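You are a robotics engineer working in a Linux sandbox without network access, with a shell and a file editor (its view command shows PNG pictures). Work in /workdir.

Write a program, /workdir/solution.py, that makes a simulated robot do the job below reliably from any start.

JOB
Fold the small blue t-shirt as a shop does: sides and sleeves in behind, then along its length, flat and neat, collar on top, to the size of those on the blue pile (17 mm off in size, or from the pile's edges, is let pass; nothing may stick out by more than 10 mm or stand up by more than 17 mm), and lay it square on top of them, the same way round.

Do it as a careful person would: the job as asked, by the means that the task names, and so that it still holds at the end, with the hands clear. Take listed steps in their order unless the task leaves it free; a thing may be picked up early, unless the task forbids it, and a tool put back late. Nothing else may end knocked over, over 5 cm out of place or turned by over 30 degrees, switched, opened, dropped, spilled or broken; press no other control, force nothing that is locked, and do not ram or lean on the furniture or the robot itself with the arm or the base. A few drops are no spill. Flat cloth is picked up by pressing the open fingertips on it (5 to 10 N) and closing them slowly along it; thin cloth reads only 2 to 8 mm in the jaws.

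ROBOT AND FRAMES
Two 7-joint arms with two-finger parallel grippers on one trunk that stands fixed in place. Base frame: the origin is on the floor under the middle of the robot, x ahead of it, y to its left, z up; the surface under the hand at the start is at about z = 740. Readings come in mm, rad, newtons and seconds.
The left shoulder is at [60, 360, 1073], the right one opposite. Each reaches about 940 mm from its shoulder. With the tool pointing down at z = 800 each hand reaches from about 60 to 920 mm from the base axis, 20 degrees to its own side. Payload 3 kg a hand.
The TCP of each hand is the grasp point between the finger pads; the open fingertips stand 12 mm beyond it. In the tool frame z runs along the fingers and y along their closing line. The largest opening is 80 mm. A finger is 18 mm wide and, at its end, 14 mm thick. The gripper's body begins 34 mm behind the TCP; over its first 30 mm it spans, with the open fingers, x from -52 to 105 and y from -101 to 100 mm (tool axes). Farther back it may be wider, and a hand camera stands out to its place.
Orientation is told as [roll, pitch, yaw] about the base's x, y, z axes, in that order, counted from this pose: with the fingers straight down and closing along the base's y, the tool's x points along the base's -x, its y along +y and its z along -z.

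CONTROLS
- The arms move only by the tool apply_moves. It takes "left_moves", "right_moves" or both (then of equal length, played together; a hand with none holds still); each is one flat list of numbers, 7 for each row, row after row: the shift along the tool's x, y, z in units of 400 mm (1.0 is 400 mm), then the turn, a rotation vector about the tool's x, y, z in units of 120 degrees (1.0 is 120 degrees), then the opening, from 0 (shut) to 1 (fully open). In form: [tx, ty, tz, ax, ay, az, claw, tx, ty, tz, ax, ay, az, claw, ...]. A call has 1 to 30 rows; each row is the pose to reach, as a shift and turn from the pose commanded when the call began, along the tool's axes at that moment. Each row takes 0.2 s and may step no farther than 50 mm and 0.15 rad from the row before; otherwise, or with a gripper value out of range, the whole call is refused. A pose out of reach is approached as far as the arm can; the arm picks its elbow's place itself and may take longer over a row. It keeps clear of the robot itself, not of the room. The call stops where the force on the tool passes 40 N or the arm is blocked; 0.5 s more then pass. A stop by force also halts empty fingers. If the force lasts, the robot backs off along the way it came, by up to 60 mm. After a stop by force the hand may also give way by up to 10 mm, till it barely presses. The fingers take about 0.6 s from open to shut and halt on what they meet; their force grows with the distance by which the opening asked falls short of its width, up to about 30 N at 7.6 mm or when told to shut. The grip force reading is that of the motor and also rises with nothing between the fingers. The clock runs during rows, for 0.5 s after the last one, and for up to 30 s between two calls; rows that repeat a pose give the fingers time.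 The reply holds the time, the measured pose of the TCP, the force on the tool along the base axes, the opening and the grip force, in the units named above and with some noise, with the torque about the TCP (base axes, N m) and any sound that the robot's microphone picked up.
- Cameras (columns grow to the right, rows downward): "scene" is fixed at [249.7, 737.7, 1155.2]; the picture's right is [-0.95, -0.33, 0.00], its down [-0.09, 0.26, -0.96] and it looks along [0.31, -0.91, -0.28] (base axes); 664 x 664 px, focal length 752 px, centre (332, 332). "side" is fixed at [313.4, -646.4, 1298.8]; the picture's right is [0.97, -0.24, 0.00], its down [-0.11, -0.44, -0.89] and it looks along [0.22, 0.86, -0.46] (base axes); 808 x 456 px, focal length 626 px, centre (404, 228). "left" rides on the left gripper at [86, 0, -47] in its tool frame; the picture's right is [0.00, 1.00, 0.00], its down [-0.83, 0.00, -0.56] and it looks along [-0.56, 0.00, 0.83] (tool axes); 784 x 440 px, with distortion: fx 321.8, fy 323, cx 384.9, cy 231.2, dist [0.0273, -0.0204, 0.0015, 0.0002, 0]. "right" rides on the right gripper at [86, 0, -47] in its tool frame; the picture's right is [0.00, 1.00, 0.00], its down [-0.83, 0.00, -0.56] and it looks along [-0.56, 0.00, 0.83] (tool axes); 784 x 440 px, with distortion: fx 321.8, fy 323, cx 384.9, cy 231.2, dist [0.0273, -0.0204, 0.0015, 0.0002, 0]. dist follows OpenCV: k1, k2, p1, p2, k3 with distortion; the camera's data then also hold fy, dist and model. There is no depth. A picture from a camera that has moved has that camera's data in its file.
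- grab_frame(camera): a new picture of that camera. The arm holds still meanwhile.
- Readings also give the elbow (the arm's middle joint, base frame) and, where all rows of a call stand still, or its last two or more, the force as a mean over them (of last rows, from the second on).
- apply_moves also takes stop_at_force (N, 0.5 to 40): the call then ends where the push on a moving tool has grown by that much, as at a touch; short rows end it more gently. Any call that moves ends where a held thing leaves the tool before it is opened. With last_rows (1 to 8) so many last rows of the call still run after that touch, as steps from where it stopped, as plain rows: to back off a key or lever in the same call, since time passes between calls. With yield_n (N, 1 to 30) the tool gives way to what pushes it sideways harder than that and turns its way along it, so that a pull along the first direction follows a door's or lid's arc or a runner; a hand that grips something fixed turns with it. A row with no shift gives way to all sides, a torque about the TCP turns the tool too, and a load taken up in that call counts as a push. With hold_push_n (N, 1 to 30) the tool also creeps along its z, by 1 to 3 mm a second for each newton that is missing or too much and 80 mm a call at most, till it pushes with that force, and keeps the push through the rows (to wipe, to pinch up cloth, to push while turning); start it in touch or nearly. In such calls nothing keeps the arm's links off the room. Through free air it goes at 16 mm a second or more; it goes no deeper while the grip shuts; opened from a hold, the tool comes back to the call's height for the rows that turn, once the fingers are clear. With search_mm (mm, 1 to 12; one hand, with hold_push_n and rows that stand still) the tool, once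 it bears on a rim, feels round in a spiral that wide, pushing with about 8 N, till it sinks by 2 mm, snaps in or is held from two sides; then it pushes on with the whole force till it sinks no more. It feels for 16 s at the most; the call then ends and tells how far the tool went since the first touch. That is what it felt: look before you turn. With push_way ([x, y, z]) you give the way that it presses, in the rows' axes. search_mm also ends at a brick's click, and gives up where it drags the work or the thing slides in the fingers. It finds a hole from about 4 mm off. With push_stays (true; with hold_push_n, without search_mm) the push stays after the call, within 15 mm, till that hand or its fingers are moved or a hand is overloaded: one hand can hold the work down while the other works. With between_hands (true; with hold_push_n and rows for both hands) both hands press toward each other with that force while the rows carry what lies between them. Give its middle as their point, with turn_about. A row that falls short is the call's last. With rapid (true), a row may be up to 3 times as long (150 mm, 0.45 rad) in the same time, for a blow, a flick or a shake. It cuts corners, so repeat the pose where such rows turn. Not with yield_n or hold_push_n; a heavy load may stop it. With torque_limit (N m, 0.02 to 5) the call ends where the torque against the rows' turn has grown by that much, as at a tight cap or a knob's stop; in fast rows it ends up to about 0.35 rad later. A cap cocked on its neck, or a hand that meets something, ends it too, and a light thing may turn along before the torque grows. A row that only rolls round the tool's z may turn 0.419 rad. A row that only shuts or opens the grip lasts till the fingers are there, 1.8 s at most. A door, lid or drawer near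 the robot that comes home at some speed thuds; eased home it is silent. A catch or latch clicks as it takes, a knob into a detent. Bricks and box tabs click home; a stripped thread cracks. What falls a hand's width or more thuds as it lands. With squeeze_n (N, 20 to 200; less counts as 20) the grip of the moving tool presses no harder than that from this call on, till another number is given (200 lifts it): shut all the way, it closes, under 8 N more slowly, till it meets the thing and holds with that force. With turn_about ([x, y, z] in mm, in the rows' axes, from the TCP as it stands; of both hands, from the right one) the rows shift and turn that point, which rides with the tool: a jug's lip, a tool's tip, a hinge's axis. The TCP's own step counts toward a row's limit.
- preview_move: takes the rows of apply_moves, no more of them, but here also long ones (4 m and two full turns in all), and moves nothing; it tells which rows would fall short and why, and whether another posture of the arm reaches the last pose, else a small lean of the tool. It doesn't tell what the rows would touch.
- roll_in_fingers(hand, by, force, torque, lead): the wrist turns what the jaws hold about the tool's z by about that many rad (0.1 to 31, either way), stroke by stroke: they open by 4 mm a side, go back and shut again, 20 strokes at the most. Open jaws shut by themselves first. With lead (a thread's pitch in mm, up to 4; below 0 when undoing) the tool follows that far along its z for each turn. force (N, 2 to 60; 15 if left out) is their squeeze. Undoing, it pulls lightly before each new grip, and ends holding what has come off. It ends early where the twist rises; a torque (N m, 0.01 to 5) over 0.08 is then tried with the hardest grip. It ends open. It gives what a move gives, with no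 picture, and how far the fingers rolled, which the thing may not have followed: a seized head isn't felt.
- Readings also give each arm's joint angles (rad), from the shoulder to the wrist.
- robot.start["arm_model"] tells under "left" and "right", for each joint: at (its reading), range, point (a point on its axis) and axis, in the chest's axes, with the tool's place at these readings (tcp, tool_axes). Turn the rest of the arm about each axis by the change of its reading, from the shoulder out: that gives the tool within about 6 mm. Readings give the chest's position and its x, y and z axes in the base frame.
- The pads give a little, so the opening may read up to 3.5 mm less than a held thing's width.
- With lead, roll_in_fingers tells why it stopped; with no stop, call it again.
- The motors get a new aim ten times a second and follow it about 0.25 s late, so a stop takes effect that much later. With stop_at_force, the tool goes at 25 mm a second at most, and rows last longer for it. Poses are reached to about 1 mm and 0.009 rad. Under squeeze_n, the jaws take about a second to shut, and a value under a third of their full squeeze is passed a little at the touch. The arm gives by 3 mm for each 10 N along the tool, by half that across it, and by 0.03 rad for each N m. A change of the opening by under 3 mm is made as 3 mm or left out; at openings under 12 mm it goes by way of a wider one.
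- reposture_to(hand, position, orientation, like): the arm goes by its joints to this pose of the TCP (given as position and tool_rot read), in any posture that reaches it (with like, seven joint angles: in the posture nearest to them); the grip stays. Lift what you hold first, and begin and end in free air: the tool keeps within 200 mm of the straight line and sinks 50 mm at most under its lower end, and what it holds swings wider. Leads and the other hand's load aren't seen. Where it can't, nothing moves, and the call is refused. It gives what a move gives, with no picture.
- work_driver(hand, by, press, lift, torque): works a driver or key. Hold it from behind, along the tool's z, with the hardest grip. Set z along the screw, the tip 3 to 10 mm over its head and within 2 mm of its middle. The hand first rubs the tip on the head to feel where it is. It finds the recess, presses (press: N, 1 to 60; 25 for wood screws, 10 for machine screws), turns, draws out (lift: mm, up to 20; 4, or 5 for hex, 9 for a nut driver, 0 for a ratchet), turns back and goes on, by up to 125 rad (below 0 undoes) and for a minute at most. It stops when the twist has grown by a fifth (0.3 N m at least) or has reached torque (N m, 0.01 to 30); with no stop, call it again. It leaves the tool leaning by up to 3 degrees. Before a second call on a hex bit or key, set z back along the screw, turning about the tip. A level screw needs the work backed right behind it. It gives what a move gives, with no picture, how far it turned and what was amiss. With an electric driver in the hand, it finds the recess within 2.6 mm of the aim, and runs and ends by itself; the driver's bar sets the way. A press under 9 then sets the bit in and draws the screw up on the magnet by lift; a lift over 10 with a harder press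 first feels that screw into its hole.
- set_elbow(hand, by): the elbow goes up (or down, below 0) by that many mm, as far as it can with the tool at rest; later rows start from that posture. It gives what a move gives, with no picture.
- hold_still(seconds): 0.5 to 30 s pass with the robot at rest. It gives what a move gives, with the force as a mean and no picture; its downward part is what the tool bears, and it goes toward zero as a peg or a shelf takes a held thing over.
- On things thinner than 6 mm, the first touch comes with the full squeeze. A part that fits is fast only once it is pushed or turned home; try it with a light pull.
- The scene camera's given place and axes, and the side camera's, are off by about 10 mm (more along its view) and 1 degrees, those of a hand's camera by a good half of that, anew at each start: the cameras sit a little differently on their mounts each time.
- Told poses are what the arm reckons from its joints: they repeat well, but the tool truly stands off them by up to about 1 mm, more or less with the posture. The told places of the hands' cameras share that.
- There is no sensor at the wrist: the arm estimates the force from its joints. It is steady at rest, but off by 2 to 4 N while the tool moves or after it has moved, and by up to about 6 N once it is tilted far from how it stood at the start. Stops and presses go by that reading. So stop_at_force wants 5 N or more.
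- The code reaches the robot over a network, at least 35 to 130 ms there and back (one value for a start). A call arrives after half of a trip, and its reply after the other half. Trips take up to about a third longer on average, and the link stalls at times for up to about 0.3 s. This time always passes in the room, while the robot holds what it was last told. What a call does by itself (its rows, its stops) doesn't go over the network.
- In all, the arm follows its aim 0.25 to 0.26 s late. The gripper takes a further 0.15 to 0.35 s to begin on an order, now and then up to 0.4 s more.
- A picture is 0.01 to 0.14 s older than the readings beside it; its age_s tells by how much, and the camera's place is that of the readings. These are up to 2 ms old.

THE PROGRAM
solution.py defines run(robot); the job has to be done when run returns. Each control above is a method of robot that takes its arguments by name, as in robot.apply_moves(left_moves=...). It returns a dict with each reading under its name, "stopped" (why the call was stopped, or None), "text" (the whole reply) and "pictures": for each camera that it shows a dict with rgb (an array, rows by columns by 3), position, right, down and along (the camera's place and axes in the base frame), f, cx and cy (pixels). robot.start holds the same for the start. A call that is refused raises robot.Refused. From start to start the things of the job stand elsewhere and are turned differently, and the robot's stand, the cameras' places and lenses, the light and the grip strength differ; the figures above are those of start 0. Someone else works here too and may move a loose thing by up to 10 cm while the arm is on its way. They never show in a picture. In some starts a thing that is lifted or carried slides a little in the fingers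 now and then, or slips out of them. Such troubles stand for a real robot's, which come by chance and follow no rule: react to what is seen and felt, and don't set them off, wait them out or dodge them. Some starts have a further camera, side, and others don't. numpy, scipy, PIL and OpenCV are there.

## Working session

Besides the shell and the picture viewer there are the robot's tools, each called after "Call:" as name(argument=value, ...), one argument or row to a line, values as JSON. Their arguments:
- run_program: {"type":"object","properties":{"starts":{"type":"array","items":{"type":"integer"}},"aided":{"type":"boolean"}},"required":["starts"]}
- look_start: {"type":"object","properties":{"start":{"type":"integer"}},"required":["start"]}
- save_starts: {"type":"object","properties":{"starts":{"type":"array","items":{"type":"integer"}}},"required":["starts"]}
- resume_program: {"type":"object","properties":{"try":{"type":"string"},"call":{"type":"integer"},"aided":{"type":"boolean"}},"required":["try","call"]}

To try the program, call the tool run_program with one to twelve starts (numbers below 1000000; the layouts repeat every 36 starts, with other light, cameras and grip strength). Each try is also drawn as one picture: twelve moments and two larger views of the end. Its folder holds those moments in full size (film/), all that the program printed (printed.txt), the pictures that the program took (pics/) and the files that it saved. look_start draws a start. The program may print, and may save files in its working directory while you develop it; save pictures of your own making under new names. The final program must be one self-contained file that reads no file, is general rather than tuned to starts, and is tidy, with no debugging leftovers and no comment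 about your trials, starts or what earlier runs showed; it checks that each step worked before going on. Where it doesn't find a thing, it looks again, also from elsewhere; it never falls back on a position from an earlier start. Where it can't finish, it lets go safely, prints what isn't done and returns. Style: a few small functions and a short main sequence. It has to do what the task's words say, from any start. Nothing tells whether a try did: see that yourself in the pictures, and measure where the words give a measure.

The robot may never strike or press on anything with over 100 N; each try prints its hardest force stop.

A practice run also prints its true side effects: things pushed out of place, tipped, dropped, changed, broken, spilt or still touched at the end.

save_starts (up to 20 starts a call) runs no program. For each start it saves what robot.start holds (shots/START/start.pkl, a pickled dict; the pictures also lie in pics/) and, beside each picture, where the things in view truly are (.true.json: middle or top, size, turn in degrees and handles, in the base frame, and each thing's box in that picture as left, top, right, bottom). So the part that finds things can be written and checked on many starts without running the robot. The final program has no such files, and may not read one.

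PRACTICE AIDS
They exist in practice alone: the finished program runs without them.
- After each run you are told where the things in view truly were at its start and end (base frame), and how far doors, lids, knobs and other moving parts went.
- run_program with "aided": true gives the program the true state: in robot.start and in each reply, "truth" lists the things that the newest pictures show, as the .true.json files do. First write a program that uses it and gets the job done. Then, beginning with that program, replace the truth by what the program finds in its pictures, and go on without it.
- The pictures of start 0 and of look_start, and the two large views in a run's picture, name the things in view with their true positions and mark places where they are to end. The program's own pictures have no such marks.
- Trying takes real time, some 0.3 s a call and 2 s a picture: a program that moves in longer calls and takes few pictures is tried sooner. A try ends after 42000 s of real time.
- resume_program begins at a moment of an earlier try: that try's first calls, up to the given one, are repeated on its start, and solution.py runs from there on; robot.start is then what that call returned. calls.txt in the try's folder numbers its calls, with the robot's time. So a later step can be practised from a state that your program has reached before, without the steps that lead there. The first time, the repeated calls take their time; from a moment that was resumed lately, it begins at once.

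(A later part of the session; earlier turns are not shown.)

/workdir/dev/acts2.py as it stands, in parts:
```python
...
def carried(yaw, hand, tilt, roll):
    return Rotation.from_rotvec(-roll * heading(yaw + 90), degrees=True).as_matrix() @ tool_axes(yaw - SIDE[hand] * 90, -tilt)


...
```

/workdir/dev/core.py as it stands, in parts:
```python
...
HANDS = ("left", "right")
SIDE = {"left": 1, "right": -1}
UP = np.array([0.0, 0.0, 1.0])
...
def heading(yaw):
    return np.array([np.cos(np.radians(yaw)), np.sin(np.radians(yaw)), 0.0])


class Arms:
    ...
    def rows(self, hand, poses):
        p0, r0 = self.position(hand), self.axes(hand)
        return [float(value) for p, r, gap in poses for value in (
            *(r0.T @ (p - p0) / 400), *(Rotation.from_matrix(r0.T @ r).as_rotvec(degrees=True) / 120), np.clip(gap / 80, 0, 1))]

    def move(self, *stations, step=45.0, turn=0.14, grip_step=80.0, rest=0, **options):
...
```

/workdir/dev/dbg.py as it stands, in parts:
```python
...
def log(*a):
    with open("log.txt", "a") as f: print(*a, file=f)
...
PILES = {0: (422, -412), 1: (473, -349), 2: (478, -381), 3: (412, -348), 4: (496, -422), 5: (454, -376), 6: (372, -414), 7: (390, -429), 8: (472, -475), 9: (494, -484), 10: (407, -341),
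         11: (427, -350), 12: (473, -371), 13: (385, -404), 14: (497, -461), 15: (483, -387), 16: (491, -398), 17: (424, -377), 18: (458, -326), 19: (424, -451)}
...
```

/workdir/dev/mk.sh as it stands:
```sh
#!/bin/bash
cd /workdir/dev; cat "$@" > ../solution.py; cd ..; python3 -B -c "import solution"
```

Call:
run_program(
  starts=[0,1,2,3,4,5,7,8,10,11,12,13],
  aided=true,
)

```text
start 0: the program ran to its end; ended at 119 s after 60 calls; force stops 0; side effects: none; picture: runs/011_start0/film.png
truly, at the start (base frame, mm): small blue t-shirt middle [561.0, 7.0, 742.0], its own corners (two of the hem, then the upper outer ends) [[288.0, 90.0, 742.0], [395.0, -225.0, 742.0], [751.0, -195.0, 743.0], [588.0, 283.0, 743.0]], the middle of its top edge [753.0, 72.0, 742.0], 100% lying open; price card middle [682.0, -420.0, 769.0], turned -90.0 degrees; card holder middle [684.0, -420.0, 760.0], turned -90.0 degrees; folded blue t-shirt middle [422.0, -412.0, 771.0], turned -66.0 degrees; folded blue t-shirt middle [430.0, -406.0, 750.0], turned -69.0 degrees
truly, at the end (base frame, mm): small blue t-shirt middle [451.0, -15.0, 753.0], its own corners (two of the hem, then the upper outer ends) [[517.0, 68.0, 754.0], [556.0, -37.0, 758.0], [485.0, 34.0, 758.0], [498.0, -2.0, 746.0]], the middle of its top edge [557.0, 19.0, 743.0], 29% lying open; folded blue t-shirt middle [422.0, -412.0, 771.0], turned -66.0 degrees; folded blue t-shirt middle [430.0, -406.0, 750.0], turned -69.0 degrees; price card middle [682.0, -420.0, 769.0], turned -90.0 degrees

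start 1: the program ran to its end; ended at 122 s after 60 calls; force stops 0; side effects: none; picture: runs/011_start1/film.png
truly, at the start (base frame, mm): small blue t-shirt middle [524.0, 143.0, 742.0], its own corners (two of the hem, then the upper outer ends) [[298.0, 317.0, 742.0], [287.0, -16.0, 742.0], [630.0, -113.0, 743.0], [647.0, 391.0, 743.0]], the middle of its top edge [727.0, 136.0, 742.0], 100% lying open; price card middle [682.0, -320.0, 769.0], turned -90.0 degrees; card holder middle [684.0, -320.0, 760.0], turned -90.0 degrees; folded blue t-shirt middle [473.0, -349.0, 771.0], turned -120.0 degrees; folded blue t-shirt middle [482.0, -346.0, 750.0], turned -122.0 degrees
truly, at the end (base frame, mm): small blue t-shirt middle [432.0, 164.0, 754.0], its own corners (two of the hem, then the upper outer ends) [[534.0, 206.0, 750.0], [511.0, 113.0, 744.0], [471.0, 131.0, 755.0], [473.0, 148.0, 750.0]], the middle of its top edge [547.0, 158.0, 744.0], 29% lying open; folded blue t-shirt middle [473.0, -349.0, 771.0], turned -120.0 degrees; folded blue t-shirt middle [482.0, -346.0, 750.0], turned -122.0 degrees
  return _methods._mean(a, axis=axis, dtype=dtype,
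  ret = ret.dtype.type(ret / rcount)

start 2: the program ran to its end; ended at 115 s after 60 calls; force stops 0; side effects: none; picture: runs/011_start2/film.png
truly, at the start (base frame, mm): small blue t-shirt middle [537.0, -17.0, 742.0], its own corners (two of the hem, then the upper outer ends) [[302.0, 144.0, 742.0], [310.0, -189.0, 742.0], [658.0, -266.0, 743.0], [646.0, 238.0, 743.0]], the middle of its top edge [740.0, -12.0, 742.0], 100% lying open; folded blue t-shirt middle [478.0, -381.0, 771.0], turned -70.0 degrees; folded blue t-shirt middle [487.0, -371.0, 750.0], turned -73.0 degrees; price card middle [682.0, -420.0, 769.0], turned -90.0 degrees; card holder middle [684.0, -420.0, 760.0], turned -90.0 degrees
truly, at the end (base frame, mm): small blue t-shirt middle [440.0, 3.0, 755.0], its own corners (two of the hem, then the upper outer ends) [[533.0, 53.0, 744.0], [539.0, -31.0, 744.0], [481.0, 35.0, 760.0], [467.0, 6.0, 749.0]], the middle of its top edge [550.0, -2.0, 742.0], 28% lying open; folded blue t-shirt middle [478.0, -381.0, 771.0], turned -70.0 degrees; folded blue t-shirt middle [487.0, -371.0, 750.0], turned -73.0 degrees; price card middle [682.0, -420.0, 769.0], turned -90.0 degrees; card holder middle [684.0, -420.0, 760.0], turned -90.0 degrees

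start 3: the program crashed; ended at 98 s after 49 calls; force stops 1, the hardest at 58 N; side effects: none; picture: runs/011_start3/film.png
truly, at the start (base frame, mm): small blue t-shirt middle [521.0, 35.0, 742.0], its own corners (two of the hem, then the upper outer ends) [[293.0, 206.0, 742.0], [286.0, -127.0, 742.0], [631.0, -220.0, 743.0], [641.0, 285.0, 743.0]], the middle of its top edge [724.0, 31.0, 742.0], 100% lying open; folded blue t-shirt middle [412.0, -348.0, 771.0], turned -110.0 degrees; folded blue t-shirt middle [421.0, -345.0, 750.0], turned -112.0 degrees; price card middle [682.0, -370.0, 769.0], turned -90.0 degrees; card holder middle [684.0, -370.0, 760.0], turned -90.0 degrees
truly, at the end (base frame, mm): small blue t-shirt middle [523.0, 60.0, 747.0], its own corners (two of the hem, then the upper outer ends) [[299.0, 103.0, 742.0], [296.0, 21.0, 742.0], [634.0, 78.0, 745.0], [632.0, 3.0, 741.0]], the middle of its top edge [720.0, 55.0, 742.0], 52% lying open
Traceback (most recent call last):
  File "solution.py", line 425, in run
    pat(a, c, 1); pat(a, c, -1)
                  ~~~^^^^^^^^^^
  File "solution.py", line 390, in pat
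    arms.move(*st)
    ~~~~~~~~~^^^^^
  File "solution.py", line 65, in move
    self.state = self.robot.apply_moves(**{h + "_moves": self.rows(h, part[h]) for h in part}, **options)
                 ~~~~~~~~~~~~~~~~~~~~~~^^^^^^^^^^^^^^^^^^^^^^^^^^^^^^^^^^^^^^^^^^^^^^^^^^^^^^^^^^^^^^^^^^
Refused: row 1 steps farther than a row can; nothing moved

start 4: the program ran to its end; ended at 119 s after 60 calls; force stops 0; side effects: none; picture: runs/011_start4/film.png
truly, at the start (base frame, mm): small blue t-shirt middle [560.0, 6.0, 742.0], its own corners (two of the hem, then the upper outer ends) [[312.0, 146.0, 742.0], [348.0, -185.0, 742.0], [702.0, -233.0, 743.0], [645.0, 268.0, 743.0]], the middle of its top edge [762.0, 28.0, 742.0], 100% lying open; price card middle [682.0, -420.0, 769.0], turned -90.0 degrees; folded blue t-shirt middle [496.0, -422.0, 771.0], turned -82.0 degrees; card holder middle [684.0, -420.0, 760.0], turned -90.0 degrees; folded blue t-shirt middle [508.0, -411.0, 750.0], turned -85.0 degrees
truly, at the end (base frame, mm): small blue t-shirt middle [443.0, 13.0, 752.0], its own corners (two of the hem, then the upper outer ends) [[538.0, 53.0, 747.0], [555.0, -56.0, 751.0], [475.0, 52.0, 760.0], [484.0, -2.0, 748.0]], the middle of its top edge [557.0, 21.0, 742.0], 30% lying open; folded blue t-shirt middle [496.0, -422.0, 771.0], turned -82.0 degrees; folded blue t-shirt middle [508.0, -411.0, 750.0], turned -85.0 degrees; price card middle [682.0, -420.0, 769.0], turned -90.0 degrees; card holder middle [684.0, -420.0, 760.0], turned -90.0 degrees

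start 5: the program ran to its end; ended at 130 s after 60 calls; force stops 0; side effects: none; picture: runs/011_start5/film.png
truly, at the start (base frame, mm): small blue t-shirt middle [540.0, 3.0, 742.0], its own corners (two of the hem, then the upper outer ends) [[292.0, 143.0, 742.0], [328.0, -188.0, 742.0], [681.0, -235.0, 743.0], [627.0, 266.0, 743.0]], the middle of its top edge [742.0, 25.0, 742.0], 100% lying open; folded blue t-shirt middle [454.0, -376.0, 771.0], turned -81.0 degrees; price card middle [682.0, -420.0, 769.0], turned -90.0 degrees; folded blue t-shirt middle [465.0, -364.0, 750.0], turned -83.0 degrees; card holder middle [684.0, -420.0, 760.0], turned -90.0 degrees
truly, at the end (base frame, mm): small blue t-shirt middle [439.0, 8.0, 753.0], its own corners (two of the hem, then the upper outer ends) [[535.0, 72.0, 744.0], [542.0, -24.0, 745.0], [498.0, 37.0, 763.0], [484.0, -1.0, 748.0]], the middle of its top edge [547.0, 15.0, 742.0], 29% lying open; folded blue t-shirt middle [454.0, -376.0, 771.0], turned -81.0 degrees; folded blue t-shirt middle [465.0, -364.0, 750.0], turned -83.0 degrees; price card middle [682.0, -420.0, 769.0], turned -90.0 degrees

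start 7: the program ran to its end; ended at 116 s after 60 calls; force stops 0; side effects: none; picture: runs/011_start7/film.png
truly, at the start (base frame, mm): small blue t-shirt middle [539.0, 54.0, 742.0], its own corners (two of the hem, then the upper outer ends) [[285.0, 184.0, 742.0], [335.0, -145.0, 742.0], [690.0, -178.0, 743.0], [615.0, 321.0, 743.0]], the middle of its top edge [740.0, 85.0, 742.0], 100% lying open; price card middle [682.0, -420.0, 769.0], turned -90.0 degrees; card holder middle [684.0, -420.0, 760.0], turned -90.0 degrees; folded blue t-shirt middle [390.0, -429.0, 771.0], turned -93.0 degrees; folded blue t-shirt middle [400.0, -429.0, 750.0], turned -96.0 degrees
truly, at the end (base frame, mm): small blue t-shirt middle [442.0, 55.0, 752.0], its own corners (two of the hem, then the upper outer ends) [[519.0, 156.0, 745.0], [555.0, 10.0, 745.0], [473.0, 66.0, 745.0], [475.0, 85.0, 745.0]], the middle of its top edge [555.0, 64.0, 744.0], 30% lying open; folded blue t-shirt middle [390.0, -429.0, 771.0], turned -93.0 degrees; folded blue t-shirt middle [400.0, -429.0, 750.0], turned -96.0 degrees; price card middle [682.0, -420.0, 769.0], turned -90.0 degrees

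start 8: the program ran to its end; ended at 120 s after 60 calls; force stops 0; side effects: none; picture: runs/011_start8/film.png
truly, at the start (base frame, mm): small blue t-shirt middle [525.0, 53.0, 742.0], its own corners (two of the hem, then the upper outer ends) [[292.0, 218.0, 742.0], [295.0, -115.0, 742.0], [642.0, -198.0, 743.0], [638.0, 307.0, 743.0]], the middle of its top edge [728.0, 55.0, 742.0], 100% lying open; price card middle [682.0, -420.0, 769.0], turned -90.0 degrees; card holder middle [684.0, -420.0, 760.0], turned -90.0 degrees; folded blue t-shirt middle [472.0, -475.0, 771.0], turned -75.0 degrees; folded blue t-shirt middle [482.0, -463.0, 750.0], turned -77.0 degrees
truly, at the end (base frame, mm): small blue t-shirt middle [436.0, 82.0, 753.0], its own corners (two of the hem, then the upper outer ends) [[535.0, 132.0, 743.0], [529.0, 30.0, 746.0], [491.0, 99.0, 766.0], [488.0, 68.0, 749.0]], the middle of its top edge [547.0, 70.0, 742.0], 29% lying open

start 10: the program ran to its end; ended at 119 s after 60 calls; force stops 0; side effects: none; picture: runs/011_start10/film.png
truly, at the start (base frame, mm): small blue t-shirt middle [538.0, 20.0, 742.0], its own corners (two of the hem, then the upper outer ends) [[267.0, 111.0, 742.0], [366.0, -208.0, 742.0], [722.0, -187.0, 743.0], [573.0, 295.0, 743.0]], the middle of its top edge [732.0, 80.0, 742.0], 100% lying open; price card middle [682.0, -420.0, 769.0], turned -90.0 degrees; folded blue t-shirt middle [407.0, -341.0, 771.0], turned -87.0 degrees; folded blue t-shirt middle [418.0, -335.0, 750.0], turned -90.0 degrees; card holder middle [684.0, -420.0, 760.0], turned -90.0 degrees
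truly, at the end (base frame, mm): small blue t-shirt middle [446.0, 5.0, 753.0], its own corners (two of the hem, then the upper outer ends) [[517.0, 77.0, 748.0], [550.0, 0.0, 747.0], [470.0, 59.0, 769.0], [509.0, 17.0, 748.0]], the middle of its top edge [556.0, 33.0, 743.0], 29% lying open; folded blue t-shirt middle [407.0, -341.0, 771.0], turned -87.0 degrees; folded blue t-shirt middle [418.0, -335.0, 750.0], turned -90.0 degrees; price card middle [682.0, -420.0, 769.0], turned -90.0 degrees

start 11: the program ran to its end; ended at 112 s after 60 calls; force stops 0; side effects: none; picture: runs/011_start11/film.png
truly, at the start (base frame, mm): small blue t-shirt middle [546.0, 100.0, 742.0], its own corners (two of the hem, then the upper outer ends) [[283.0, 211.0, 742.0], [357.0, -114.0, 742.0], [714.0, -120.0, 743.0], [601.0, 372.0, 743.0]], the middle of its top edge [744.0, 146.0, 742.0], 100% lying open; folded blue t-shirt middle [427.0, -350.0, 771.0], turned -92.0 degrees; folded blue t-shirt middle [437.0, -350.0, 750.0], turned -95.0 degrees
truly, at the end (base frame, mm): small blue t-shirt middle [441.0, 91.0, 751.0], its own corners (two of the hem, then the upper outer ends) [[513.0, 195.0, 745.0], [548.0, 27.0, 741.0], [490.0, -8.0, 741.0], [480.0, 148.0, 745.0]], the middle of its top edge [548.0, 138.0, 742.0], 39% lying open; folded blue t-shirt middle [427.0, -350.0, 771.0], turned -92.0 degrees; folded blue t-shirt middle [437.0, -350.0, 750.0], turned -95.0 degrees; price card middle [682.0, -320.0, 769.0], turned -90.0 degrees; card holder middle [684.0, -320.0, 760.0], turned -90.0 degrees

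start 12: the program ran to its end; ended at 116 s after 60 calls; force stops 0; side effects: none; picture: runs/011_start12/film.png
truly, at the start (base frame, mm): small blue t-shirt middle [519.0, 111.0, 742.0], its own corners (two of the hem, then the upper outer ends) [[264.0, 239.0, 742.0], [317.0, -90.0, 742.0], [672.0, -120.0, 742.0], [592.0, 378.0, 743.0]], the middle of its top edge [719.0, 143.0, 742.0], 100% lying open; price card middle [682.0, -320.0, 769.0], turned -90.0 degrees; card holder middle [684.0, -320.0, 760.0], turned -90.0 degrees; folded blue t-shirt middle [473.0, -371.0, 771.0], turned -99.0 degrees; folded blue t-shirt middle [483.0, -373.0, 750.0], turned -102.0 degrees
truly, at the end (base frame, mm): small blue t-shirt middle [439.0, 100.0, 755.0], its own corners (two of the hem, then the upper outer ends) [[531.0, 145.0, 752.0], [506.0, 85.0, 752.0], [484.0, 89.0, 761.0], [478.0, 112.0, 753.0]], the middle of its top edge [552.0, 108.0, 742.0], 29% lying open; folded blue t-shirt middle [473.0, -371.0, 771.0], turned -99.0 degrees; folded blue t-shirt middle [483.0, -373.0, 750.0], turned -102.0 degrees; price card middle [682.0, -320.0, 769.0], turned -90.0 degrees; card holder middle [684.0, -320.0, 760.0], turned -90.0 degrees

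start 13: the program ran to its end; ended at 160 s after 72 calls; force stops 1, the hardest at 51 N; side effects: none; picture: runs/011_start13/film.png
truly, at the start (base frame, mm): small blue t-shirt middle [550.0, 53.0, 742.0], its own corners (two of the hem, then the upper outer ends) [[278.0, 140.0, 742.0], [381.0, -177.0, 742.0], [736.0, -152.0, 743.0], [581.0, 328.0, 743.0]], the middle of its top edge [743.0, 115.0, 742.0], 100% lying open; price card middle [682.0, -420.0, 769.0], turned -90.0 degrees; card holder middle [684.0, -420.0, 760.0], turned -90.0 degrees; folded blue t-shirt middle [385.0, -404.0, 771.0], turned -91.0 degrees; folded blue t-shirt middle [395.0, -402.0, 750.0], turned -94.0 degrees
truly, at the end (base frame, mm): small blue t-shirt middle [434.0, 16.0, 755.0], its own corners (two of the hem, then the upper outer ends) [[488.0, 86.0, 744.0], [506.0, -3.0, 746.0], [476.0, 0.0, 756.0], [473.0, 26.0, 748.0]], the middle of its top edge [549.0, 38.0, 742.0], 29% lying open; folded blue t-shirt middle [385.0, -404.0, 771.0], turned -91.0 degrees; folded blue t-shirt middle [395.0, -402.0, 750.0], turned -94.0 degrees
```

```bash
cd /workdir/dev; for s in 0 1 2 3 4 5 7 8 10 11 12 13; do grep -E "^(layout|OWN (two|pat|end)|CLOTH (two|end)|SHORT)" ../runs/011_start$s/log.txt | sed -E 's/o=\[[^]]*\] //; s/whole=True //; s/\.//g; s/ +/ /g' | cut -c1-200; grep pinched ../runs/011_start$s/log.txt | grep -oE "w=[0-9.]+" | tr '\n' ' '; echo; done; python3 rv.py 011 a2,scene1,scene2,a3,s2 200 2
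```

```text
layout 0 {}
SHORT 15 ['right hand out of reach, approached as far as the arm can: row 8 (row 8: the arm is stretched; short by 150 mm and 0017 rad)'] [-01, -048, -018, 26, -01, 101, -021] [03, 063, 02, 049, 007, 
SHORT 151 ['right hand out of reach, approached as far as the arm can: row 7 (row 7: the arm is stretched; short by 90 mm and 0052 rad)'] [-01, -048, -018, 26, -01, 101, -021] [064, 085, 008, 051, -02
SHORT 11 ['right hand out of reach, approached as far as the arm can: row 10 (row 10: the arm is stretched; short by 120 mm and 0017 rad)'] [-009, -049, -019, 261, -01, 102, -02] [044, 076, 011, 05, 0
SHORT 6 [] [037, 002, 054, 26, -001, 053, 127] [067, 122, -00, 058, 00, 134, 033]
SHORT 114 ['left hand out of reach, approached as far as the arm can: row 1 (row 1: the arm would meet the other arm; short by 340 mm and 00 rad)'] [041, 063, 06, 20, -055, 068, 171] [047, 099, -001, 
CLOTH two yaw=185 r=605 u=[-290 156] v=[-90 102] L [ 94 94 96 97 96 99 100] R [-90 -87 -86 -85 -86 -86 -84]
OWN two hem,sleeve (-279, 43) (-284, -25) (57, 25) (56, -44) box (-281, 93) (-282, -92) (137, -83) (129, 98) top 7630 mid z 7460
CLOTH end yaw=200 r=602 u=[-68 158] v=[-95 106] L [ 97 97 98 101 104 106 104] R [-87 -88 -88 -90 -92 -94 -94]
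OWN end hem,sleeve (123, 60) (124, -52) (82, 39) (82, 1) box (-61, 95) (-60, -90) (137, -96) (137, 97) top 7760 mid z 7530
w=4.3 w=4.1 w=3.8 w=4.1 w=7.0 w=7.2 
layout 1 {'v': 55, 'hang': 38}
SHORT 15 ['right hand out of reach, approached as far as the arm can: row 6 (row 6: the arm is stretched; short by 150 mm and 0017 rad)'] [-013, -048, -015, 261, -008, 101, -022] [032, 061, 014, 053, 
SHORT 71 ['right hand out of reach, approached as far as the arm can: row 7 (row 7: the arm is stretched; short by 300 mm and 007 rad)'] [-014, -048, -015, 261, -008, 101, -022] [081, 124, 003, 044, -
SHORT 189 ['right hand out of reach, approached as far as the arm can: row 4 (row 4: the arm is stretched; short by 60 mm and 0052 rad)'] [-014, -048, -015, 261, -008, 101, -022] [076, 095, 024, 048, 
SHORT 58 ['right hand out of reach, approached as far as the arm can: row 9 (row 9: the arm is stretched; short by 150 mm and 0017 rad)'] [117, -118, -114, 247, -10, 151, 056] [065, 087, 028, 043, 004
SHORT 88 ['right hand out of reach, approached as far as the arm can: row 5 (row 5: the arm is stretched; short by 130 mm and 00 rad)'] [175, -064, -134, 29, -106, 074, 137] [064, 135, 012, 044, -012,
SHORT 180 ['right hand out of reach, approached as far as the arm can: row 7 (row 7: the arm is stretched; short by 120 mm and 007 rad)'] [128, -123, -104, 277, -097, 143, 095] [075, 106, 014, 056, -0
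CLOTH two yaw=-00 r=602 whole=False u=[-284 155] v=[-88 103] L [ 63 101 103 101 99 100 97] R [ nan -8 -61 -87 -87 -87 -82]
OWN two hem,sleeve (-280, 59) (-269, -67) (52, -78) (52, -39) box (-276, 102) (-275, -89) (138, -80) (131, 93) top 7700 mid z 7470
SHORT 50 ["left hand out of reach, approached as far as the arm can: row 4 (row 4: the arm would meet the robot's body; short by 60 mm and 00 rad)", 'stops so far: 1', "stopped in row 4 (left hand): t
SHORT 16 ['right hand out of reach, approached as far as the arm can: row 12 (row 12: the arm would meet the other arm; short by 170 mm and 0052 rad)', 'stops so far: 1'] [248, 052, -279, 261, 02, 102
CLOTH end yaw=01 r=609 u=[-73 151] v=[-95 103] L [101 100 101 101 101 102 102] R [-87 -90 -95 -94 -94 -94 -92]
OWN end hem,sleeve (128, 44) (105, -49) (65, -31) (67, -14) box (-59, 103) (-63, -88) (137, -92) (130, 103) top 7750 mid z 7540
w=3.7 w=4.1 w=3.7 w=4.6 w=7.6 w=6.9 
layout 2 {'hang': 35}
SHORT 12 ['right hand out of reach, approached as far as the arm can: row 7 (row 7: the arm is stretched; short by 120 mm and 0017 rad)'] [-009, -048, -019, 261, -01, 101, -02] [033, 065, 015, 043, 01
CLOTH two yaw=18 r=611 u=[-291 155] v=[-86 98] L [98 94 92 92 90 93 90] R [-84 -84 -84 -84 -85 -84 -84]
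OWN two hem,sleeve (-283, 48) (-286, -20) (56, 20) (45, -42) box (-283, 96) (-285, -84) (135, -86) (130, 87) top 7650 mid z 7470
CLOTH end yaw=20 r=608 u=[-69 151] v=[-96 97] L [93 93 93 93 96 97 96] R [-83 -85 -87 -91 -95 -96 -96]
OWN end hem,sleeve (125, 49) (128, -35) (72, 33) (57, 5) box (-62, 93) (-64, -86) (135, -95) (138, 83) top 7790 mid z 7550
w=4.8 w=3.2 w=3.8 w=3.8 w=8.0 w=8.0 
layout 3 {'v': 55, 'hang': 57, 'pat': 1}
SHORT 11 ['right hand out of reach, approached as far as the arm can: row 6 (row 6: the arm is stretched; short by 110 mm and 0017 rad)'] [-008, -048, -02, 26, -011, 101, -02] [033, 062, 014, 049, 011
SHORT 88 ['right hand out of reach, approached as far as the arm can: row 10 (row 10: the arm is stretched; short by 100 mm and 007 rad)'] [-008, -048, -02, 26, -011, 101, -02] [057, 082, 021, 043, -0
CLOTH two yaw=-17 r=608 u=[-287 155] v=[-94 93] L [90 91 91 91 92 92 91] R [-91 -88 -87 -87 -86 -86 -83]
OWN two hem,sleeve (-282, 34) (-281, -38) (56, 28) (54, -48) box (-282, 92) (-281, -91) (135, -80) (128, 91) top 7650 mid z 7470
SHORT 43 ['stops so far: 1, the hardest at 58 N', 'stopped in row 6 (right hand): the force on the tool passed its limit at 58 N (the readings are from after the stop); the commanded pose is now the m
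SHORT 399 ['left hand out of reach, approached as far as the arm can: row 1 (row 1: the arm would meet the other arm; short by 430 mm and 00 rad)', 'stops so far: 1, the hardest at 58 N'] [-065, 116, 
SHORT 336 ['left hand out of reach, approached as far as the arm can: row 1 (row 1: the arm would meet the other arm; short by 420 mm and 00 rad)', 'stops so far: 1, the hardest at 58 N'] [-066, 115, 
w=4.7 w=4.0 w=4.0 w=4.7 
layout 4 {'twist': 18}
SHORT 15 ['right hand out of reach, approached as far as the arm can: row 8 (row 8: the arm is stretched; short by 150 mm and 0017 rad)'] [-01, -048, -018, 26, -01, 102, -021] [03, 06, 017, 052, 009, 
SHORT 135 ['right hand out of reach, approached as far as the arm can: row 7 (row 7: the arm is stretched; short by 80 mm and 0052 rad)'] [-01, -048, -018, 26, -01, 101, -021] [057, 085, 018, 048, -02
SHORT 6 [] [03, -008, 054, 27, 009, 052, 088] [058, 123, 01, 058, -009, 134, 052]
CLOTH two yaw=57 r=606 u=[-287 154] v=[-96 97] L [96 94 92 90 89 90 86] R [-93 -96 -95 -94 -92 -93 -89]
OWN two hem,sleeve (-281, 32) (-284, -41) (49, 19) (57, -56) box (-276, 96) (-285, -91) (136, -85) (134, 85) top 7670 mid z 7470
CLOTH end yaw=51 r=597 u=[-69 155] v=[-106 96] L [92 90 91 92 95 96 95] R [ -96 -98 -100 -104 -105 -105 -103]
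OWN end hem,sleeve (129, 30) (136, -80) (66, 34) (71, -20) box (-59, 95) (-62, -98) (137, -95) (136, 94) top 7730 mid z 7520
w=4.3 w=4.2 w=4.5 w=4.6 w=8.6 w=7.4 
layout 5 {'v': 70, 'hang': 38}
SHORT 13 ['right hand out of reach, approached as far as the arm can: row 8 (row 8: the arm is stretched; short by 130 mm and 0017 rad)'] [-009, -048, -019, 261, -01, 101, -02] [03, 063, 019, 048, 008
SHORT 86 ['right hand out of reach, approached as far as the arm can: row 10 (row 10: the arm is stretched; short by 220 mm and 014 rad)'] [-009, -048, -019, 261, -01, 101, -02] [051, 08, 024, 044, -0
CLOTH two yaw=67 r=604 u=[-290 156] v=[-87 98] L [97 93 92 90 90 94 97] R [-87 -86 -84 -85 -85 -85 -84]
OWN two hem,sleeve (-281, 43) (-283, -24) (56, 31) (54, -48) box (-279, 98) (-284, -84) (135, -82) (129, 97) top 7650 mid z 7470
CLOTH end yaw=60 r=600 u=[-67 154] v=[-102 110] L [ 93 94 96 100 105 109 110] R [ -85 -90 -92 -96 -98 -100 -102]
OWN end hem,sleeve (135, 58) (132, -39) (95, 27) (77, -10) box (-58, 96) (-58, -82) (134, -98) (132, 107) top 7720 mid z 7530
w=3.8 w=4.0 w=3.8 w=4.3 w=6.5 w=7.9 
layout 7 {'v': 55, 'hang': 57}
SHORT 15 ['right hand out of reach, approached as far as the arm can: row 8 (row 8: the arm is stretched; short by 150 mm and 0017 rad)'] [-008, -048, -021, 261, -011, 101, -02] [032, 064, 013, 046, 0
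SHORT 169 ['right hand out of reach, approached as far as the arm can: row 6 (row 6: the arm is stretched; short by 100 mm and 007 rad)'] [-008, -048, -02, 26, -011, 101, -02] [07, 09, 021, 048, -034,
SHORT 8 ['right hand out of reach, approached as far as the arm can: row 10 (row 10: the arm is stretched; short by 80 mm and 00 rad)'] [-009, -048, -019, 261, -01, 101, -02] [049, 082, 018, 041, 012,
SHORT 34 ['right hand out of reach, approached as far as the arm can: row 7 (row 7: the arm is stretched; short by 70 mm and 00 rad)'] [032, -013, 055, 278, 015, 048, 089] [063, 131, 01, 045, -009, 13
CLOTH two yaw=89 r=603 u=[-285 155] v=[-88 102] L [101 101 102 101 98 101 100] R [-88 -84 -80 -80 -81 -82 -81]
OWN two hem,sleeve (-278, 50) (-278, -40) (56, -49) (51, -36) box (-278, 100) (-277, -84) (136, -83) (129, 96) top 7640 mid z 7470
CLOTH end yaw=110 r=602 u=[-72 153] v=[-98 113] L [ 96 98 101 105 109 112 112] R [-81 -83 -85 -87 -90 -94 -97]
OWN end hem,sleeve (125, 91) (132, -59) (63, 12) (68, 30) box (-59, 98) (-63, -85) (128, -100) (134, 100) top 7750 mid z 7520
w=4.8 w=4.2 w=4.5 w=4.0 w=8.2 w=7.5 
layout 8 {'taper': 12, 'v1': 92, 'v2': 92}
SHORT 16 ['right hand out of reach, approached as far as the arm can: row 8 (row 8: the arm is stretched; short by 150 mm and 0017 rad)'] [-001, -049, -027, 26, -015, 102, -017] [031, 065, 017, 045, 0
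SHORT 152 ['right hand out of reach, approached as far as the arm can: row 7 (row 7: the arm is stretched; short by 160 mm and 0105 rad)'] [-001, -049, -027, 26, -015, 102, -017] [069, 089, 021, 046, 
SHORT 9 ['right hand out of reach, approached as far as the arm can: row 8 (row 8: the arm is stretched; short by 80 mm and 00 rad)'] [034, -029, 043, 292, 025, 05, 054] [063, 132, 009, 04, -008, 142,
CLOTH two yaw=-02 r=601 u=[-290 155] v=[-87 93] L [85 87 88 88 89 93 90] R [-81 -85 -85 -86 -85 -85 -81]
OWN two hem,sleeve (-275, 21) (-283, -25) (57, 13) (65, -43) box (-279, 86) (-282, -82) (137, -79) (130, 89) top 7680 mid z 7480
CLOTH end yaw=03 r=604 u=[-72 152] v=[-95 108] L [ 93 93 95 100 105 107 108] R [-84 -84 -90 -93 -94 -95 -95]
OWN end hem,sleeve (129, 54) (123, -48) (85, 21) (82, -9) box (-65, 92) (-66, -86) (134, -94) (128, 112) top 7740 mid z 7530
w=3.8 w=3.6 w=4.2 w=4.2 w=7.3 w=6.9 
layout 10 {'v': 36, 'hang': 38, 'taper': 12, 'v1': 92, 'v2': 92}
SHORT 13 ['right hand out of reach, approached as far as the arm can: row 8 (row 8: the arm is stretched; short by 140 mm and 0017 rad)'] [-01, -048, -018, 261, -01, 101, -021] [03, 062, 02, 049, 008,
SHORT 151 ['right hand out of reach, approached as far as the arm can: row 7 (row 7: the arm is stretched; short by 110 mm and 007 rad)'] [-01, -048, -018, 261, -01, 101, -021] [06, 086, 028, 052, -03
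CLOTH two yaw=164 r=610 u=[-290 155] v=[-86 97] L [88 88 88 88 88 94 97] R [-84 -85 -84 -84 -85 -86 -85]
OWN two hem,sleeve (-278, 26) (-285, -20) (54, 29) (55, -40) box (-282, 87) (-283, -85) (136, -85) (132, 97) top 7650 mid z 7480
CLOTH end yaw=148 r=599 u=[-72 156] v=[-88 117] L [ 82 89 99 106 114 115 106] R [-86 -86 -86 -86 -87 -88 -88]
OWN end hem,sleeve (117, 60) (130, -23) (67, 55) (94, 4) box (-67, 82) (-62, -89) (137, -90) (112, 121) top 7810 mid z 7530
w=4.5 w=3.9 w=4.0 w=4.3 w=7.6 w=6.9 
layout 11 {'v': 55, 'hang': 57, 'twist': -15}
SHORT 11 ['right hand out of reach, approached as far as the arm can: row 7 (row 7: the arm is stretched; short by 120 mm and 0017 rad)'] [-012, -048, -016, 261, -009, 101, -022] [039, 06, -001, 051, 
SHORT 72 ['right hand out of reach, approached as far as the arm can: row 7 (row 7: the arm is stretched; short by 320 mm and 0087 rad)'] [-012, -048, -016, 261, -009, 101, -022] [081, 124, -006, 045,
SHORT 198 ['right hand out of reach, approached as far as the arm can: row 4 (row 4: the arm is stretched; short by 160 mm and 0122 rad)'] [-012, -048, -016, 261, -009, 101, -022] [073, 092, 021, 055,
SHORT 45 ['right hand out of reach, approached as far as the arm can: row 10 (row 10: the arm is stretched; short by 440 mm and 0052 rad)'] [-014, -048, -014, 261, -008, 10, -022] [057, 081, 017, 049,
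SHORT 30 ['right hand out of reach, approached as far as the arm can: row 1 (row 1: the arm is stretched; short by 90 mm and 00 rad)'] [044, 04, 035, 251, -047, 028, 144] [059, 148, 01, 036, -011, 13,
SHORT 139 ['right hand out of reach, approached as far as the arm can: row 3 (row 3: the arm is stretched; short by 250 mm and 00 rad)'] [026, 014, 056, 263, -019, 04, 123] [06, 137, 007, 048, -007, 1
CLOTH two yaw=133 r=602 whole=False u=[-287 158] v=[-158 90] L [90 88 88 88 86 88 88] R [-158 -158 -158 -158 -158 -158 -140]
OWN two hem,sleeve (-281, 31) (-284, -162) (59, -251) (55, -59) box (-279, 87) (-284, -162) (59, -251) (137, 87) top 7590 mid z 7440
SHORT 53 ['left hand out of reach, approached as far as the arm can: row 12 (row 12: the arm would meet the other arm; short by 130 mm and 00 rad)'] [104, -005, -065, 236, 006, 077, -099] [035, 036, 0
SHORT 97 ["left hand out of reach, approached as far as the arm can: row 1 (row 1: the arm would meet the robot's body; short by 180 mm and 00 rad)"] [218, -043, -188, 282, -148, 01, 038] [-036, 025, 
SHORT 426 ["left hand out of reach, approached as far as the arm can: row 1 (row 1: the arm would meet the robot's body; short by 430 mm and 014 rad)"] [219, -043, -188, 282, -148, 01, 038] [-026, 017
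CLOTH end yaw=129 r=617 whole=False u=[-74 139] v=[-131 125] L [114 112 112 112 115 119 125] R [-129 -129 -129 -129 -129 -130 -113]
OWN end hem,sleeve (124, 68) (120, -104) (56, -125) (81, 29) box (-68, 89) (-61, -150) (99, -175) (130, 99) top 7810 mid z 7510
w=4.4 w=4.2 w=38.0 w=38.0 w=8.1 w=5.8 
layout 12 {'v': 55, 'hang': 57, 'twist': 20}
SHORT 15 ['right hand out of reach, approached as far as the arm can: row 7 (row 7: the arm is stretched; short by 150 mm and 0017 rad)'] [-016, -048, -012, 261, -006, 101, -024] [033, 06, 013, 054, 0
SHORT 41 ['right hand out of reach, approached as far as the arm can: row 8 (row 8: the arm is stretched; short by 420 mm and 0105 rad)'] [-016, -048, -012, 261, -006, 101, -024] [086, 123, -001, 047,
SHORT 198 ['right hand out of reach, approached as far as the arm can: row 4 (row 4: the arm is stretched; short by 50 mm and 0035 rad)'] [-016, -048, -012, 261, -006, 101, -024] [08, 096, 021, 045, -
SHORT 27 ['right hand out of reach, approached as far as the arm can: row 10 (row 10: the arm is stretched; short by 260 mm and 0017 rad)'] [086, -093, -10, 255, -077, 131, 035] [06, 079, 017, 05, 014
SHORT 72 ['right hand out of reach, approached as far as the arm can: row 6 (row 6: the arm is stretched; short by 220 mm and 00 rad)'] [162, -028, -093, 287, -049, 049, 132] [067, 134, 007, 04, -007,
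CLOTH two yaw=89 r=616 u=[-287 155] v=[-90 99] L [97 96 98 98 97 98 98] R [-87 -85 -88 -88 -89 -89 -85]
OWN two hem,sleeve (-277, 43) (-280, -34) (56, -63) (52, -39) box (-276, 97) (-280, -86) (135, -81) (131, 97) top 7660 mid z 7470
SHORT 356 ['left hand out of reach, approached as far as the arm can: row 1 (row 1: joint 1, 6 at its end (1 is at the shoulder); short by 300 mm and 0122 rad)'] [285, 008, -251, 257, -245, -057, 15] 
CLOTH end yaw=95 r=618 whole=False u=[-82 133] v=[-83 107] L [98 97 97 96 94 90 89] R [-82 -82 -82 -82 -82 -82 -82]
OWN end hem,sleeve (117, 29) (83, -26) (62, -19) (60, 5) box (-69, 92) (-73, -90) (123, -103) (127, 93) top 7810 mid z 7550
w=4.2 w=3.8 w=3.8 w=4.2 w=6.9 w=5.9 
layout 13 {'v': 55, 'hang': 42, 'taper': 12, 'v1': 92, 'v2': 92, 'pat': 1}
SHORT 14 ['right hand out of reach, approached as far as the arm can: row 8 (row 8: the arm is stretched; short by 150 mm and 0017 rad)'] [-006, -049, -022, 261, -012, 102, -019] [031, 065, 018, 045, 
SHORT 29 ['right hand out of reach, approached as far as the arm can: row 8 (row 8: the arm is stretched; short by 290 mm and 007 rad)'] [-006, -048, -022, 261, -012, 102, -019] [08, 12, -002, 053, -0
SHORT 192 ['right hand out of reach, approached as far as the arm can: row 5 (row 5: the arm is stretched; short by 180 mm and 0122 rad)'] [-006, -049, -022, 261, -012, 102, -019] [071, 096, 02, 044, 
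SHORT 24 ['right hand out of reach, approached as far as the arm can: row 10 (row 10: the arm is stretched; short by 250 mm and 0035 rad)'] [-007, -048, -021, 26, -011, 102, -02] [049, 076, 017, 054, 
SHORT 77 ['right hand out of reach, approached as far as the arm can: row 6 (row 6: the arm is stretched; short by 260 mm and 00 rad)'] [034, 004, 053, 262, -004, 048, 125] [06, 13, 009, 049, -009, 13
SHORT 75 ['left hand out of reach, approached as far as the arm can: row 2 (row 2: the arm would meet the other arm; short by 360 mm and 00 rad)'] [048, 036, 046, 223, -028, 06, 149] [049, 101, 006, 0
CLOTH two yaw=183 r=608 u=[-287 156] v=[-88 102] L [ 97 99 98 98 99 100 101] R [-79 -83 -86 -87 -87 -85 -81]
OWN two hem,sleeve (-272, 37) (-278, -21) (51, -62) (63, -31) box (-275, 94) (-285, -77) (143, -68) (133, 99) top 7650 mid z 7470
SHORT 399 ['left hand out of reach, approached as far as the arm can: row 2 (row 2: the arm would meet the other arm; short by 420 mm and 00 rad)'] [231, -143, -158, 185, -144, 152, 133] [067, 049, 01
SHORT 324 ['left hand out of reach, approached as far as the arm can: row 2 (row 2: the arm would meet the other arm; short by 60 mm and 00 rad)', 'stops so far: 1, the hardest at 51 N', 'stopped in r
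OWN pat hem,sleeve (-270, 36) (-277, -23) (51, -64) (63, -34) box (-272, 99) (-284, -78) (143, -69) (128, 103) top 7640 mid z 7470
CLOTH end yaw=183 r=606 u=[-79 152] v=[-90 109] L [101 100 100 102 106 109 109] R [-86 -85 -89 -88 -85 -86 -86]
OWN end hem,sleeve (94, 58) (83, -32) (56, -20) (61, 6) box (-73, 93) (-65, -84) (132, -82) (127, 111) top 7790 mid z 7550
w=4.9 w=4.1 w=4.1 w=4.3 w=7.0 w=7.8 
```

View /workdir/dev/m.png

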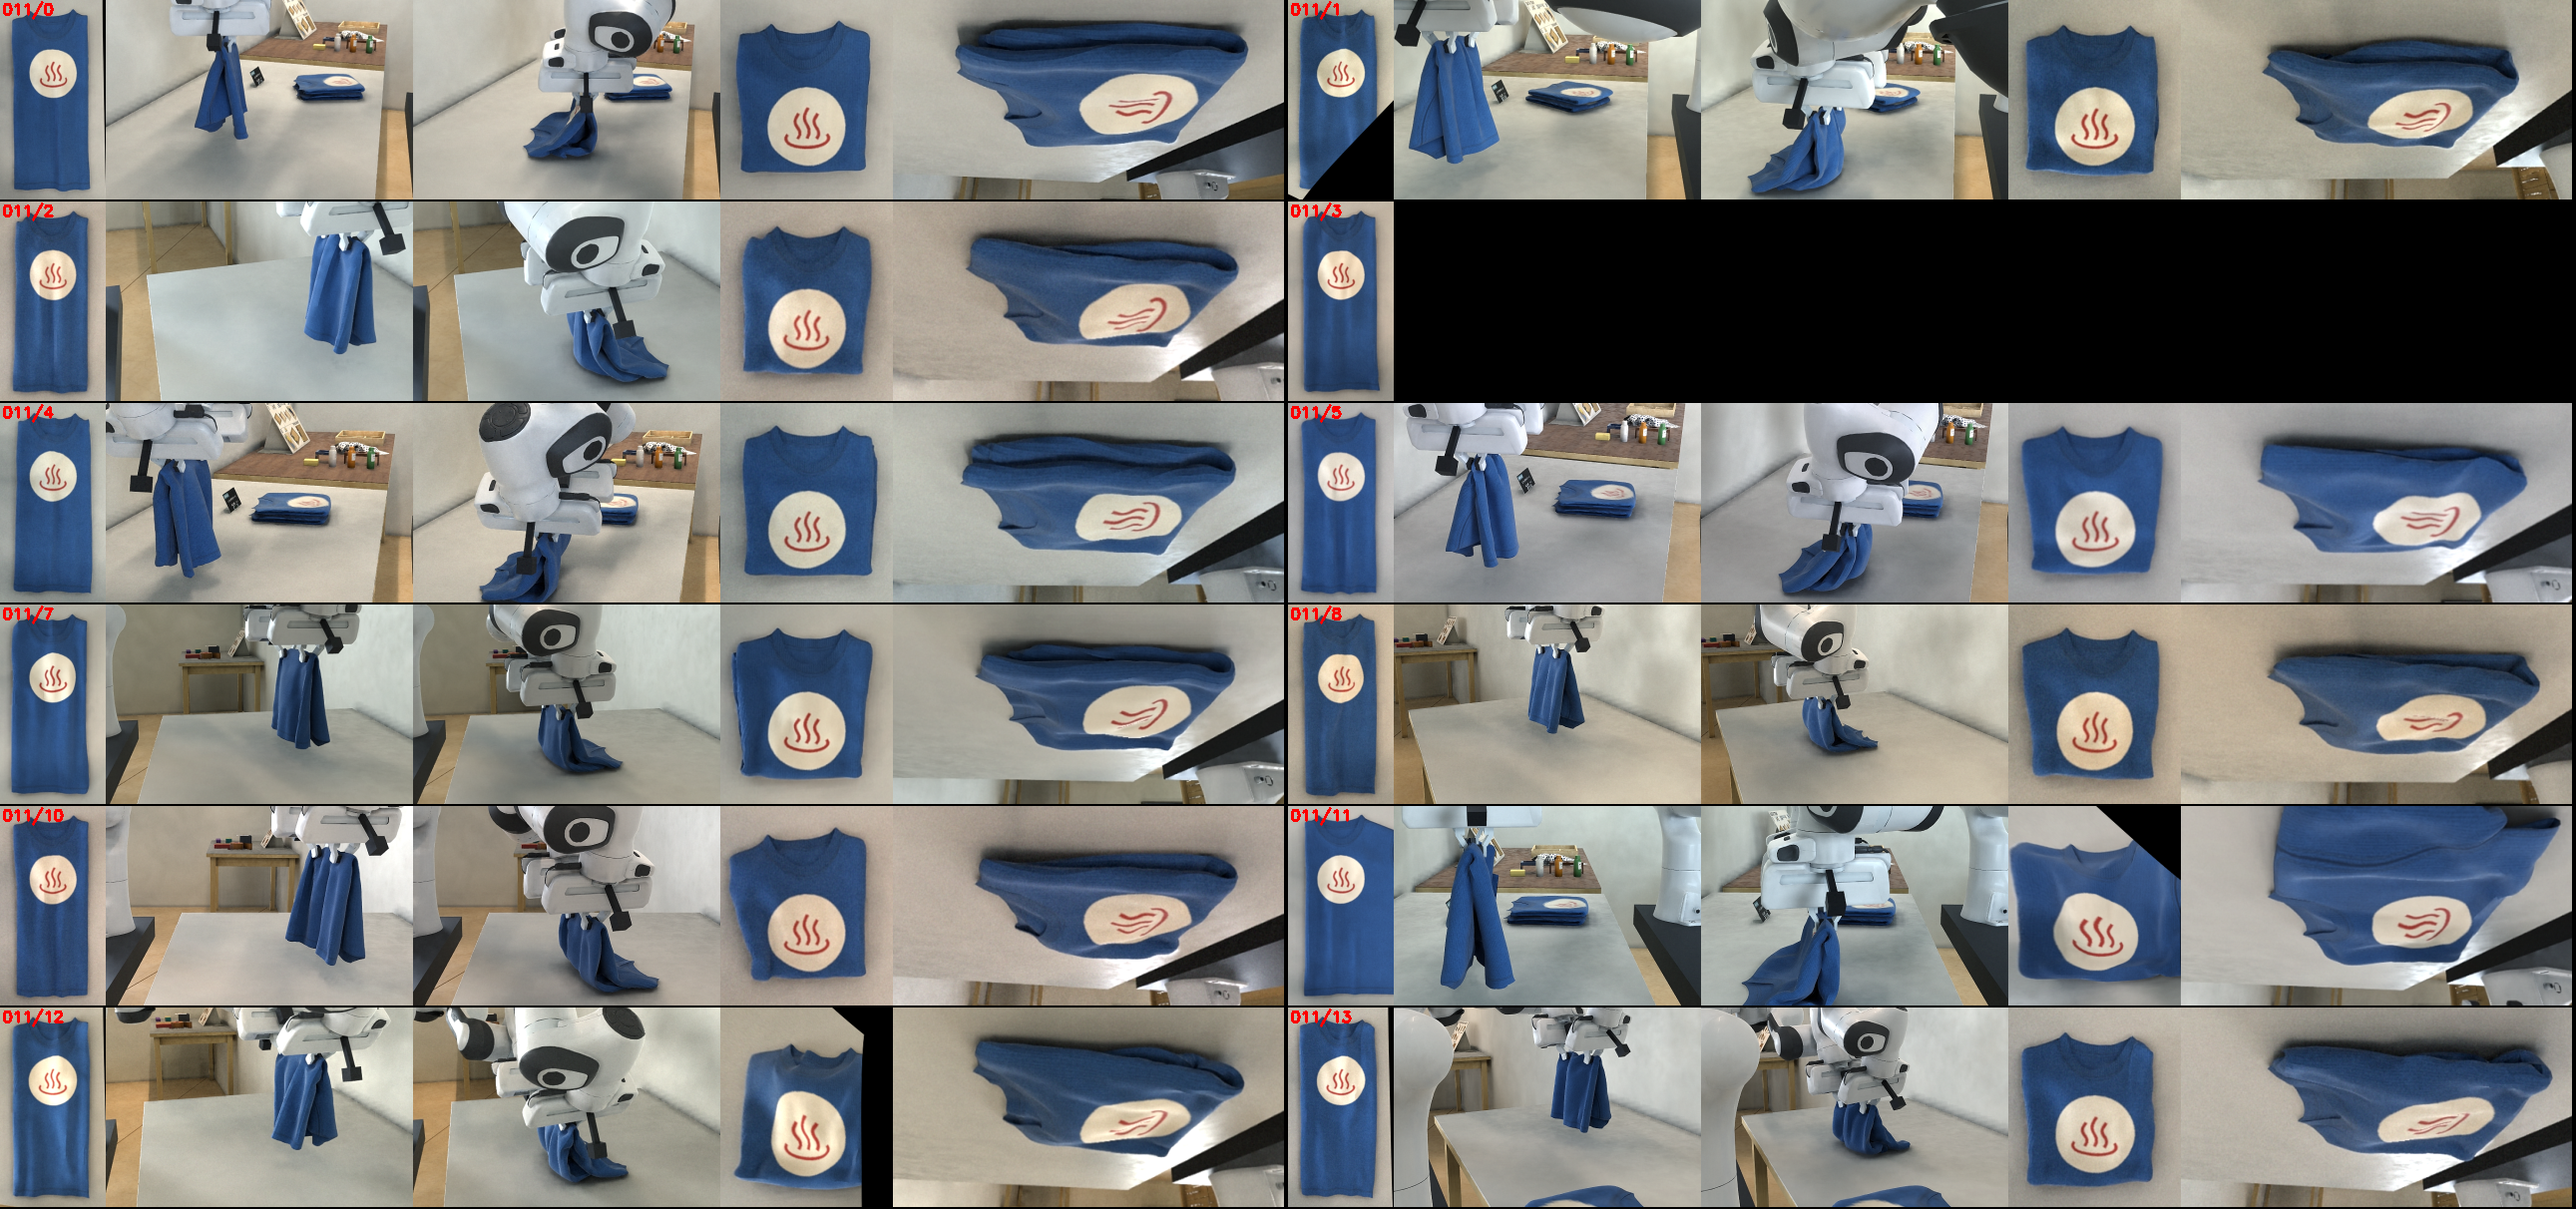

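```bash
cd /workdir/dev; cat > e11.py <<'EOF'
import re
YAW = {0:24,1:-30,2:20,3:-20,4:8,5:9,6:3,7:-3,8:15,9:10,10:3,11:-2,12:-9,13:-1,14:-17,15:-4,16:29,17:22,18:-15,19:-24}
def run(robot):
    a = Arms(robot)
    def at(p, yaw, v, tl, tr, rl, rr):
        return {h: (np.array(p, float) + SIDE[h] * v * heading(yaw + 90), carried(yaw, h, t, r), 5) for h, t, r in (("left", tl, rl), ("right", tr, rr))}
    a.move(at([520, 20, 900], 8, 50, 20, 20, 0, 0), rest=2)
    first = True
    for k in (0, 3, 6, 8, 9, 10, 14, 16, 18, 19):
        x, y = PILES[k]; yaw = YAW[k]; al = heading(yaw); c = np.array([x, y, 780.])
        out = []
        for name, hi, lo in (("a", (20, 20, 0, 0), (20, 20, 0, 0)), ("b", (35, 35, 0, 0), (35, 35, 0, 0)), ("c", (35, 35, 40, 20), (30, 35, 0, -15)), ("d", (40, 20, 60, 30), (20, 20, 15, 0)), ("e", (45, 45, 45, 0), (30, 50, 0, 0))):
            st = [at([520, 20, 1015], 8, 50, 20, 20, 0, 0), at(c + 100 * al + 235 * UP, yaw, 47, *hi), at(c + 120 * UP, yaw, 47, *np.mean([hi, lo], 0)), at(c - 100 * al + 22 * UP, yaw, 50, *lo)]
            r = robot.preview_move(**{h + "_moves": a.rows(h, [s[h] for s in st]) for h in HANDS})
            if first: log(r.keys(), r["text"][:600]); first = False
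            t = " ".join(l for l in r["text"].split("\n") if not l.startswith(("left_", "right_", "t:", "chest", "left joints", "right joints")))
            with open("full.txt", "a") as f: print(k, name, t, file=f)
EOF
./mk.sh core.py dbg.py acts2.py e11.py
```

```text
(no output)
```

Call:
run_program(
  starts=[0],
)

```text
start 0: the program ran to its end; ended at 6 s after 51 calls; force stops 0; side effects: none; picture: runs/012_start0/film.png
truly, at the start (base frame, mm): small blue t-shirt middle [561.0, 7.0, 742.0], its own corners (two of the hem, then the upper outer ends) [[288.0, 90.0, 742.0], [395.0, -225.0, 742.0], [751.0, -195.0, 743.0], [588.0, 283.0, 743.0]], the middle of its top edge [753.0, 72.0, 742.0], 100% lying open; price card middle [682.0, -420.0, 769.0], turned -90.0 degrees; card holder middle [684.0, -420.0, 760.0], turned -90.0 degrees; folded blue t-shirt middle [422.0, -412.0, 771.0], turned -66.0 degrees; folded blue t-shirt middle [430.0, -406.0, 750.0], turned -69.0 degrees
truly, at the end (base frame, mm): small blue t-shirt middle [561.0, 7.0, 742.0], its own corners (two of the hem, then the upper outer ends) [[288.0, 90.0, 742.0], [395.0, -225.0, 742.0], [751.0, -195.0, 743.0], [588.0, 283.0, 743.0]], the middle of its top edge [753.0, 72.0, 742.0], 100% lying open; folded blue t-shirt middle [430.0, -406.0, 750.0], turned -69.0 degrees; folded blue t-shirt middle [422.0, -412.0, 771.0], turned -66.0 degrees; price card middle [682.0, -420.0, 769.0], turned -90.0 degrees
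```

```bash
cd /workdir; cut -c1-700 runs/012_start0/log.txt; sed -n 6,10p runs/012_start0/full.txt | cut -c1-600
```

```text
dict_keys(['stopped', 'text', 'every row is in reach', 'pictures']) every row is in reach
3 a every row is in reach
3 b every row is in reach
3 c every row is in reach
3 d every row is in reach
3 e every row is in reach
```

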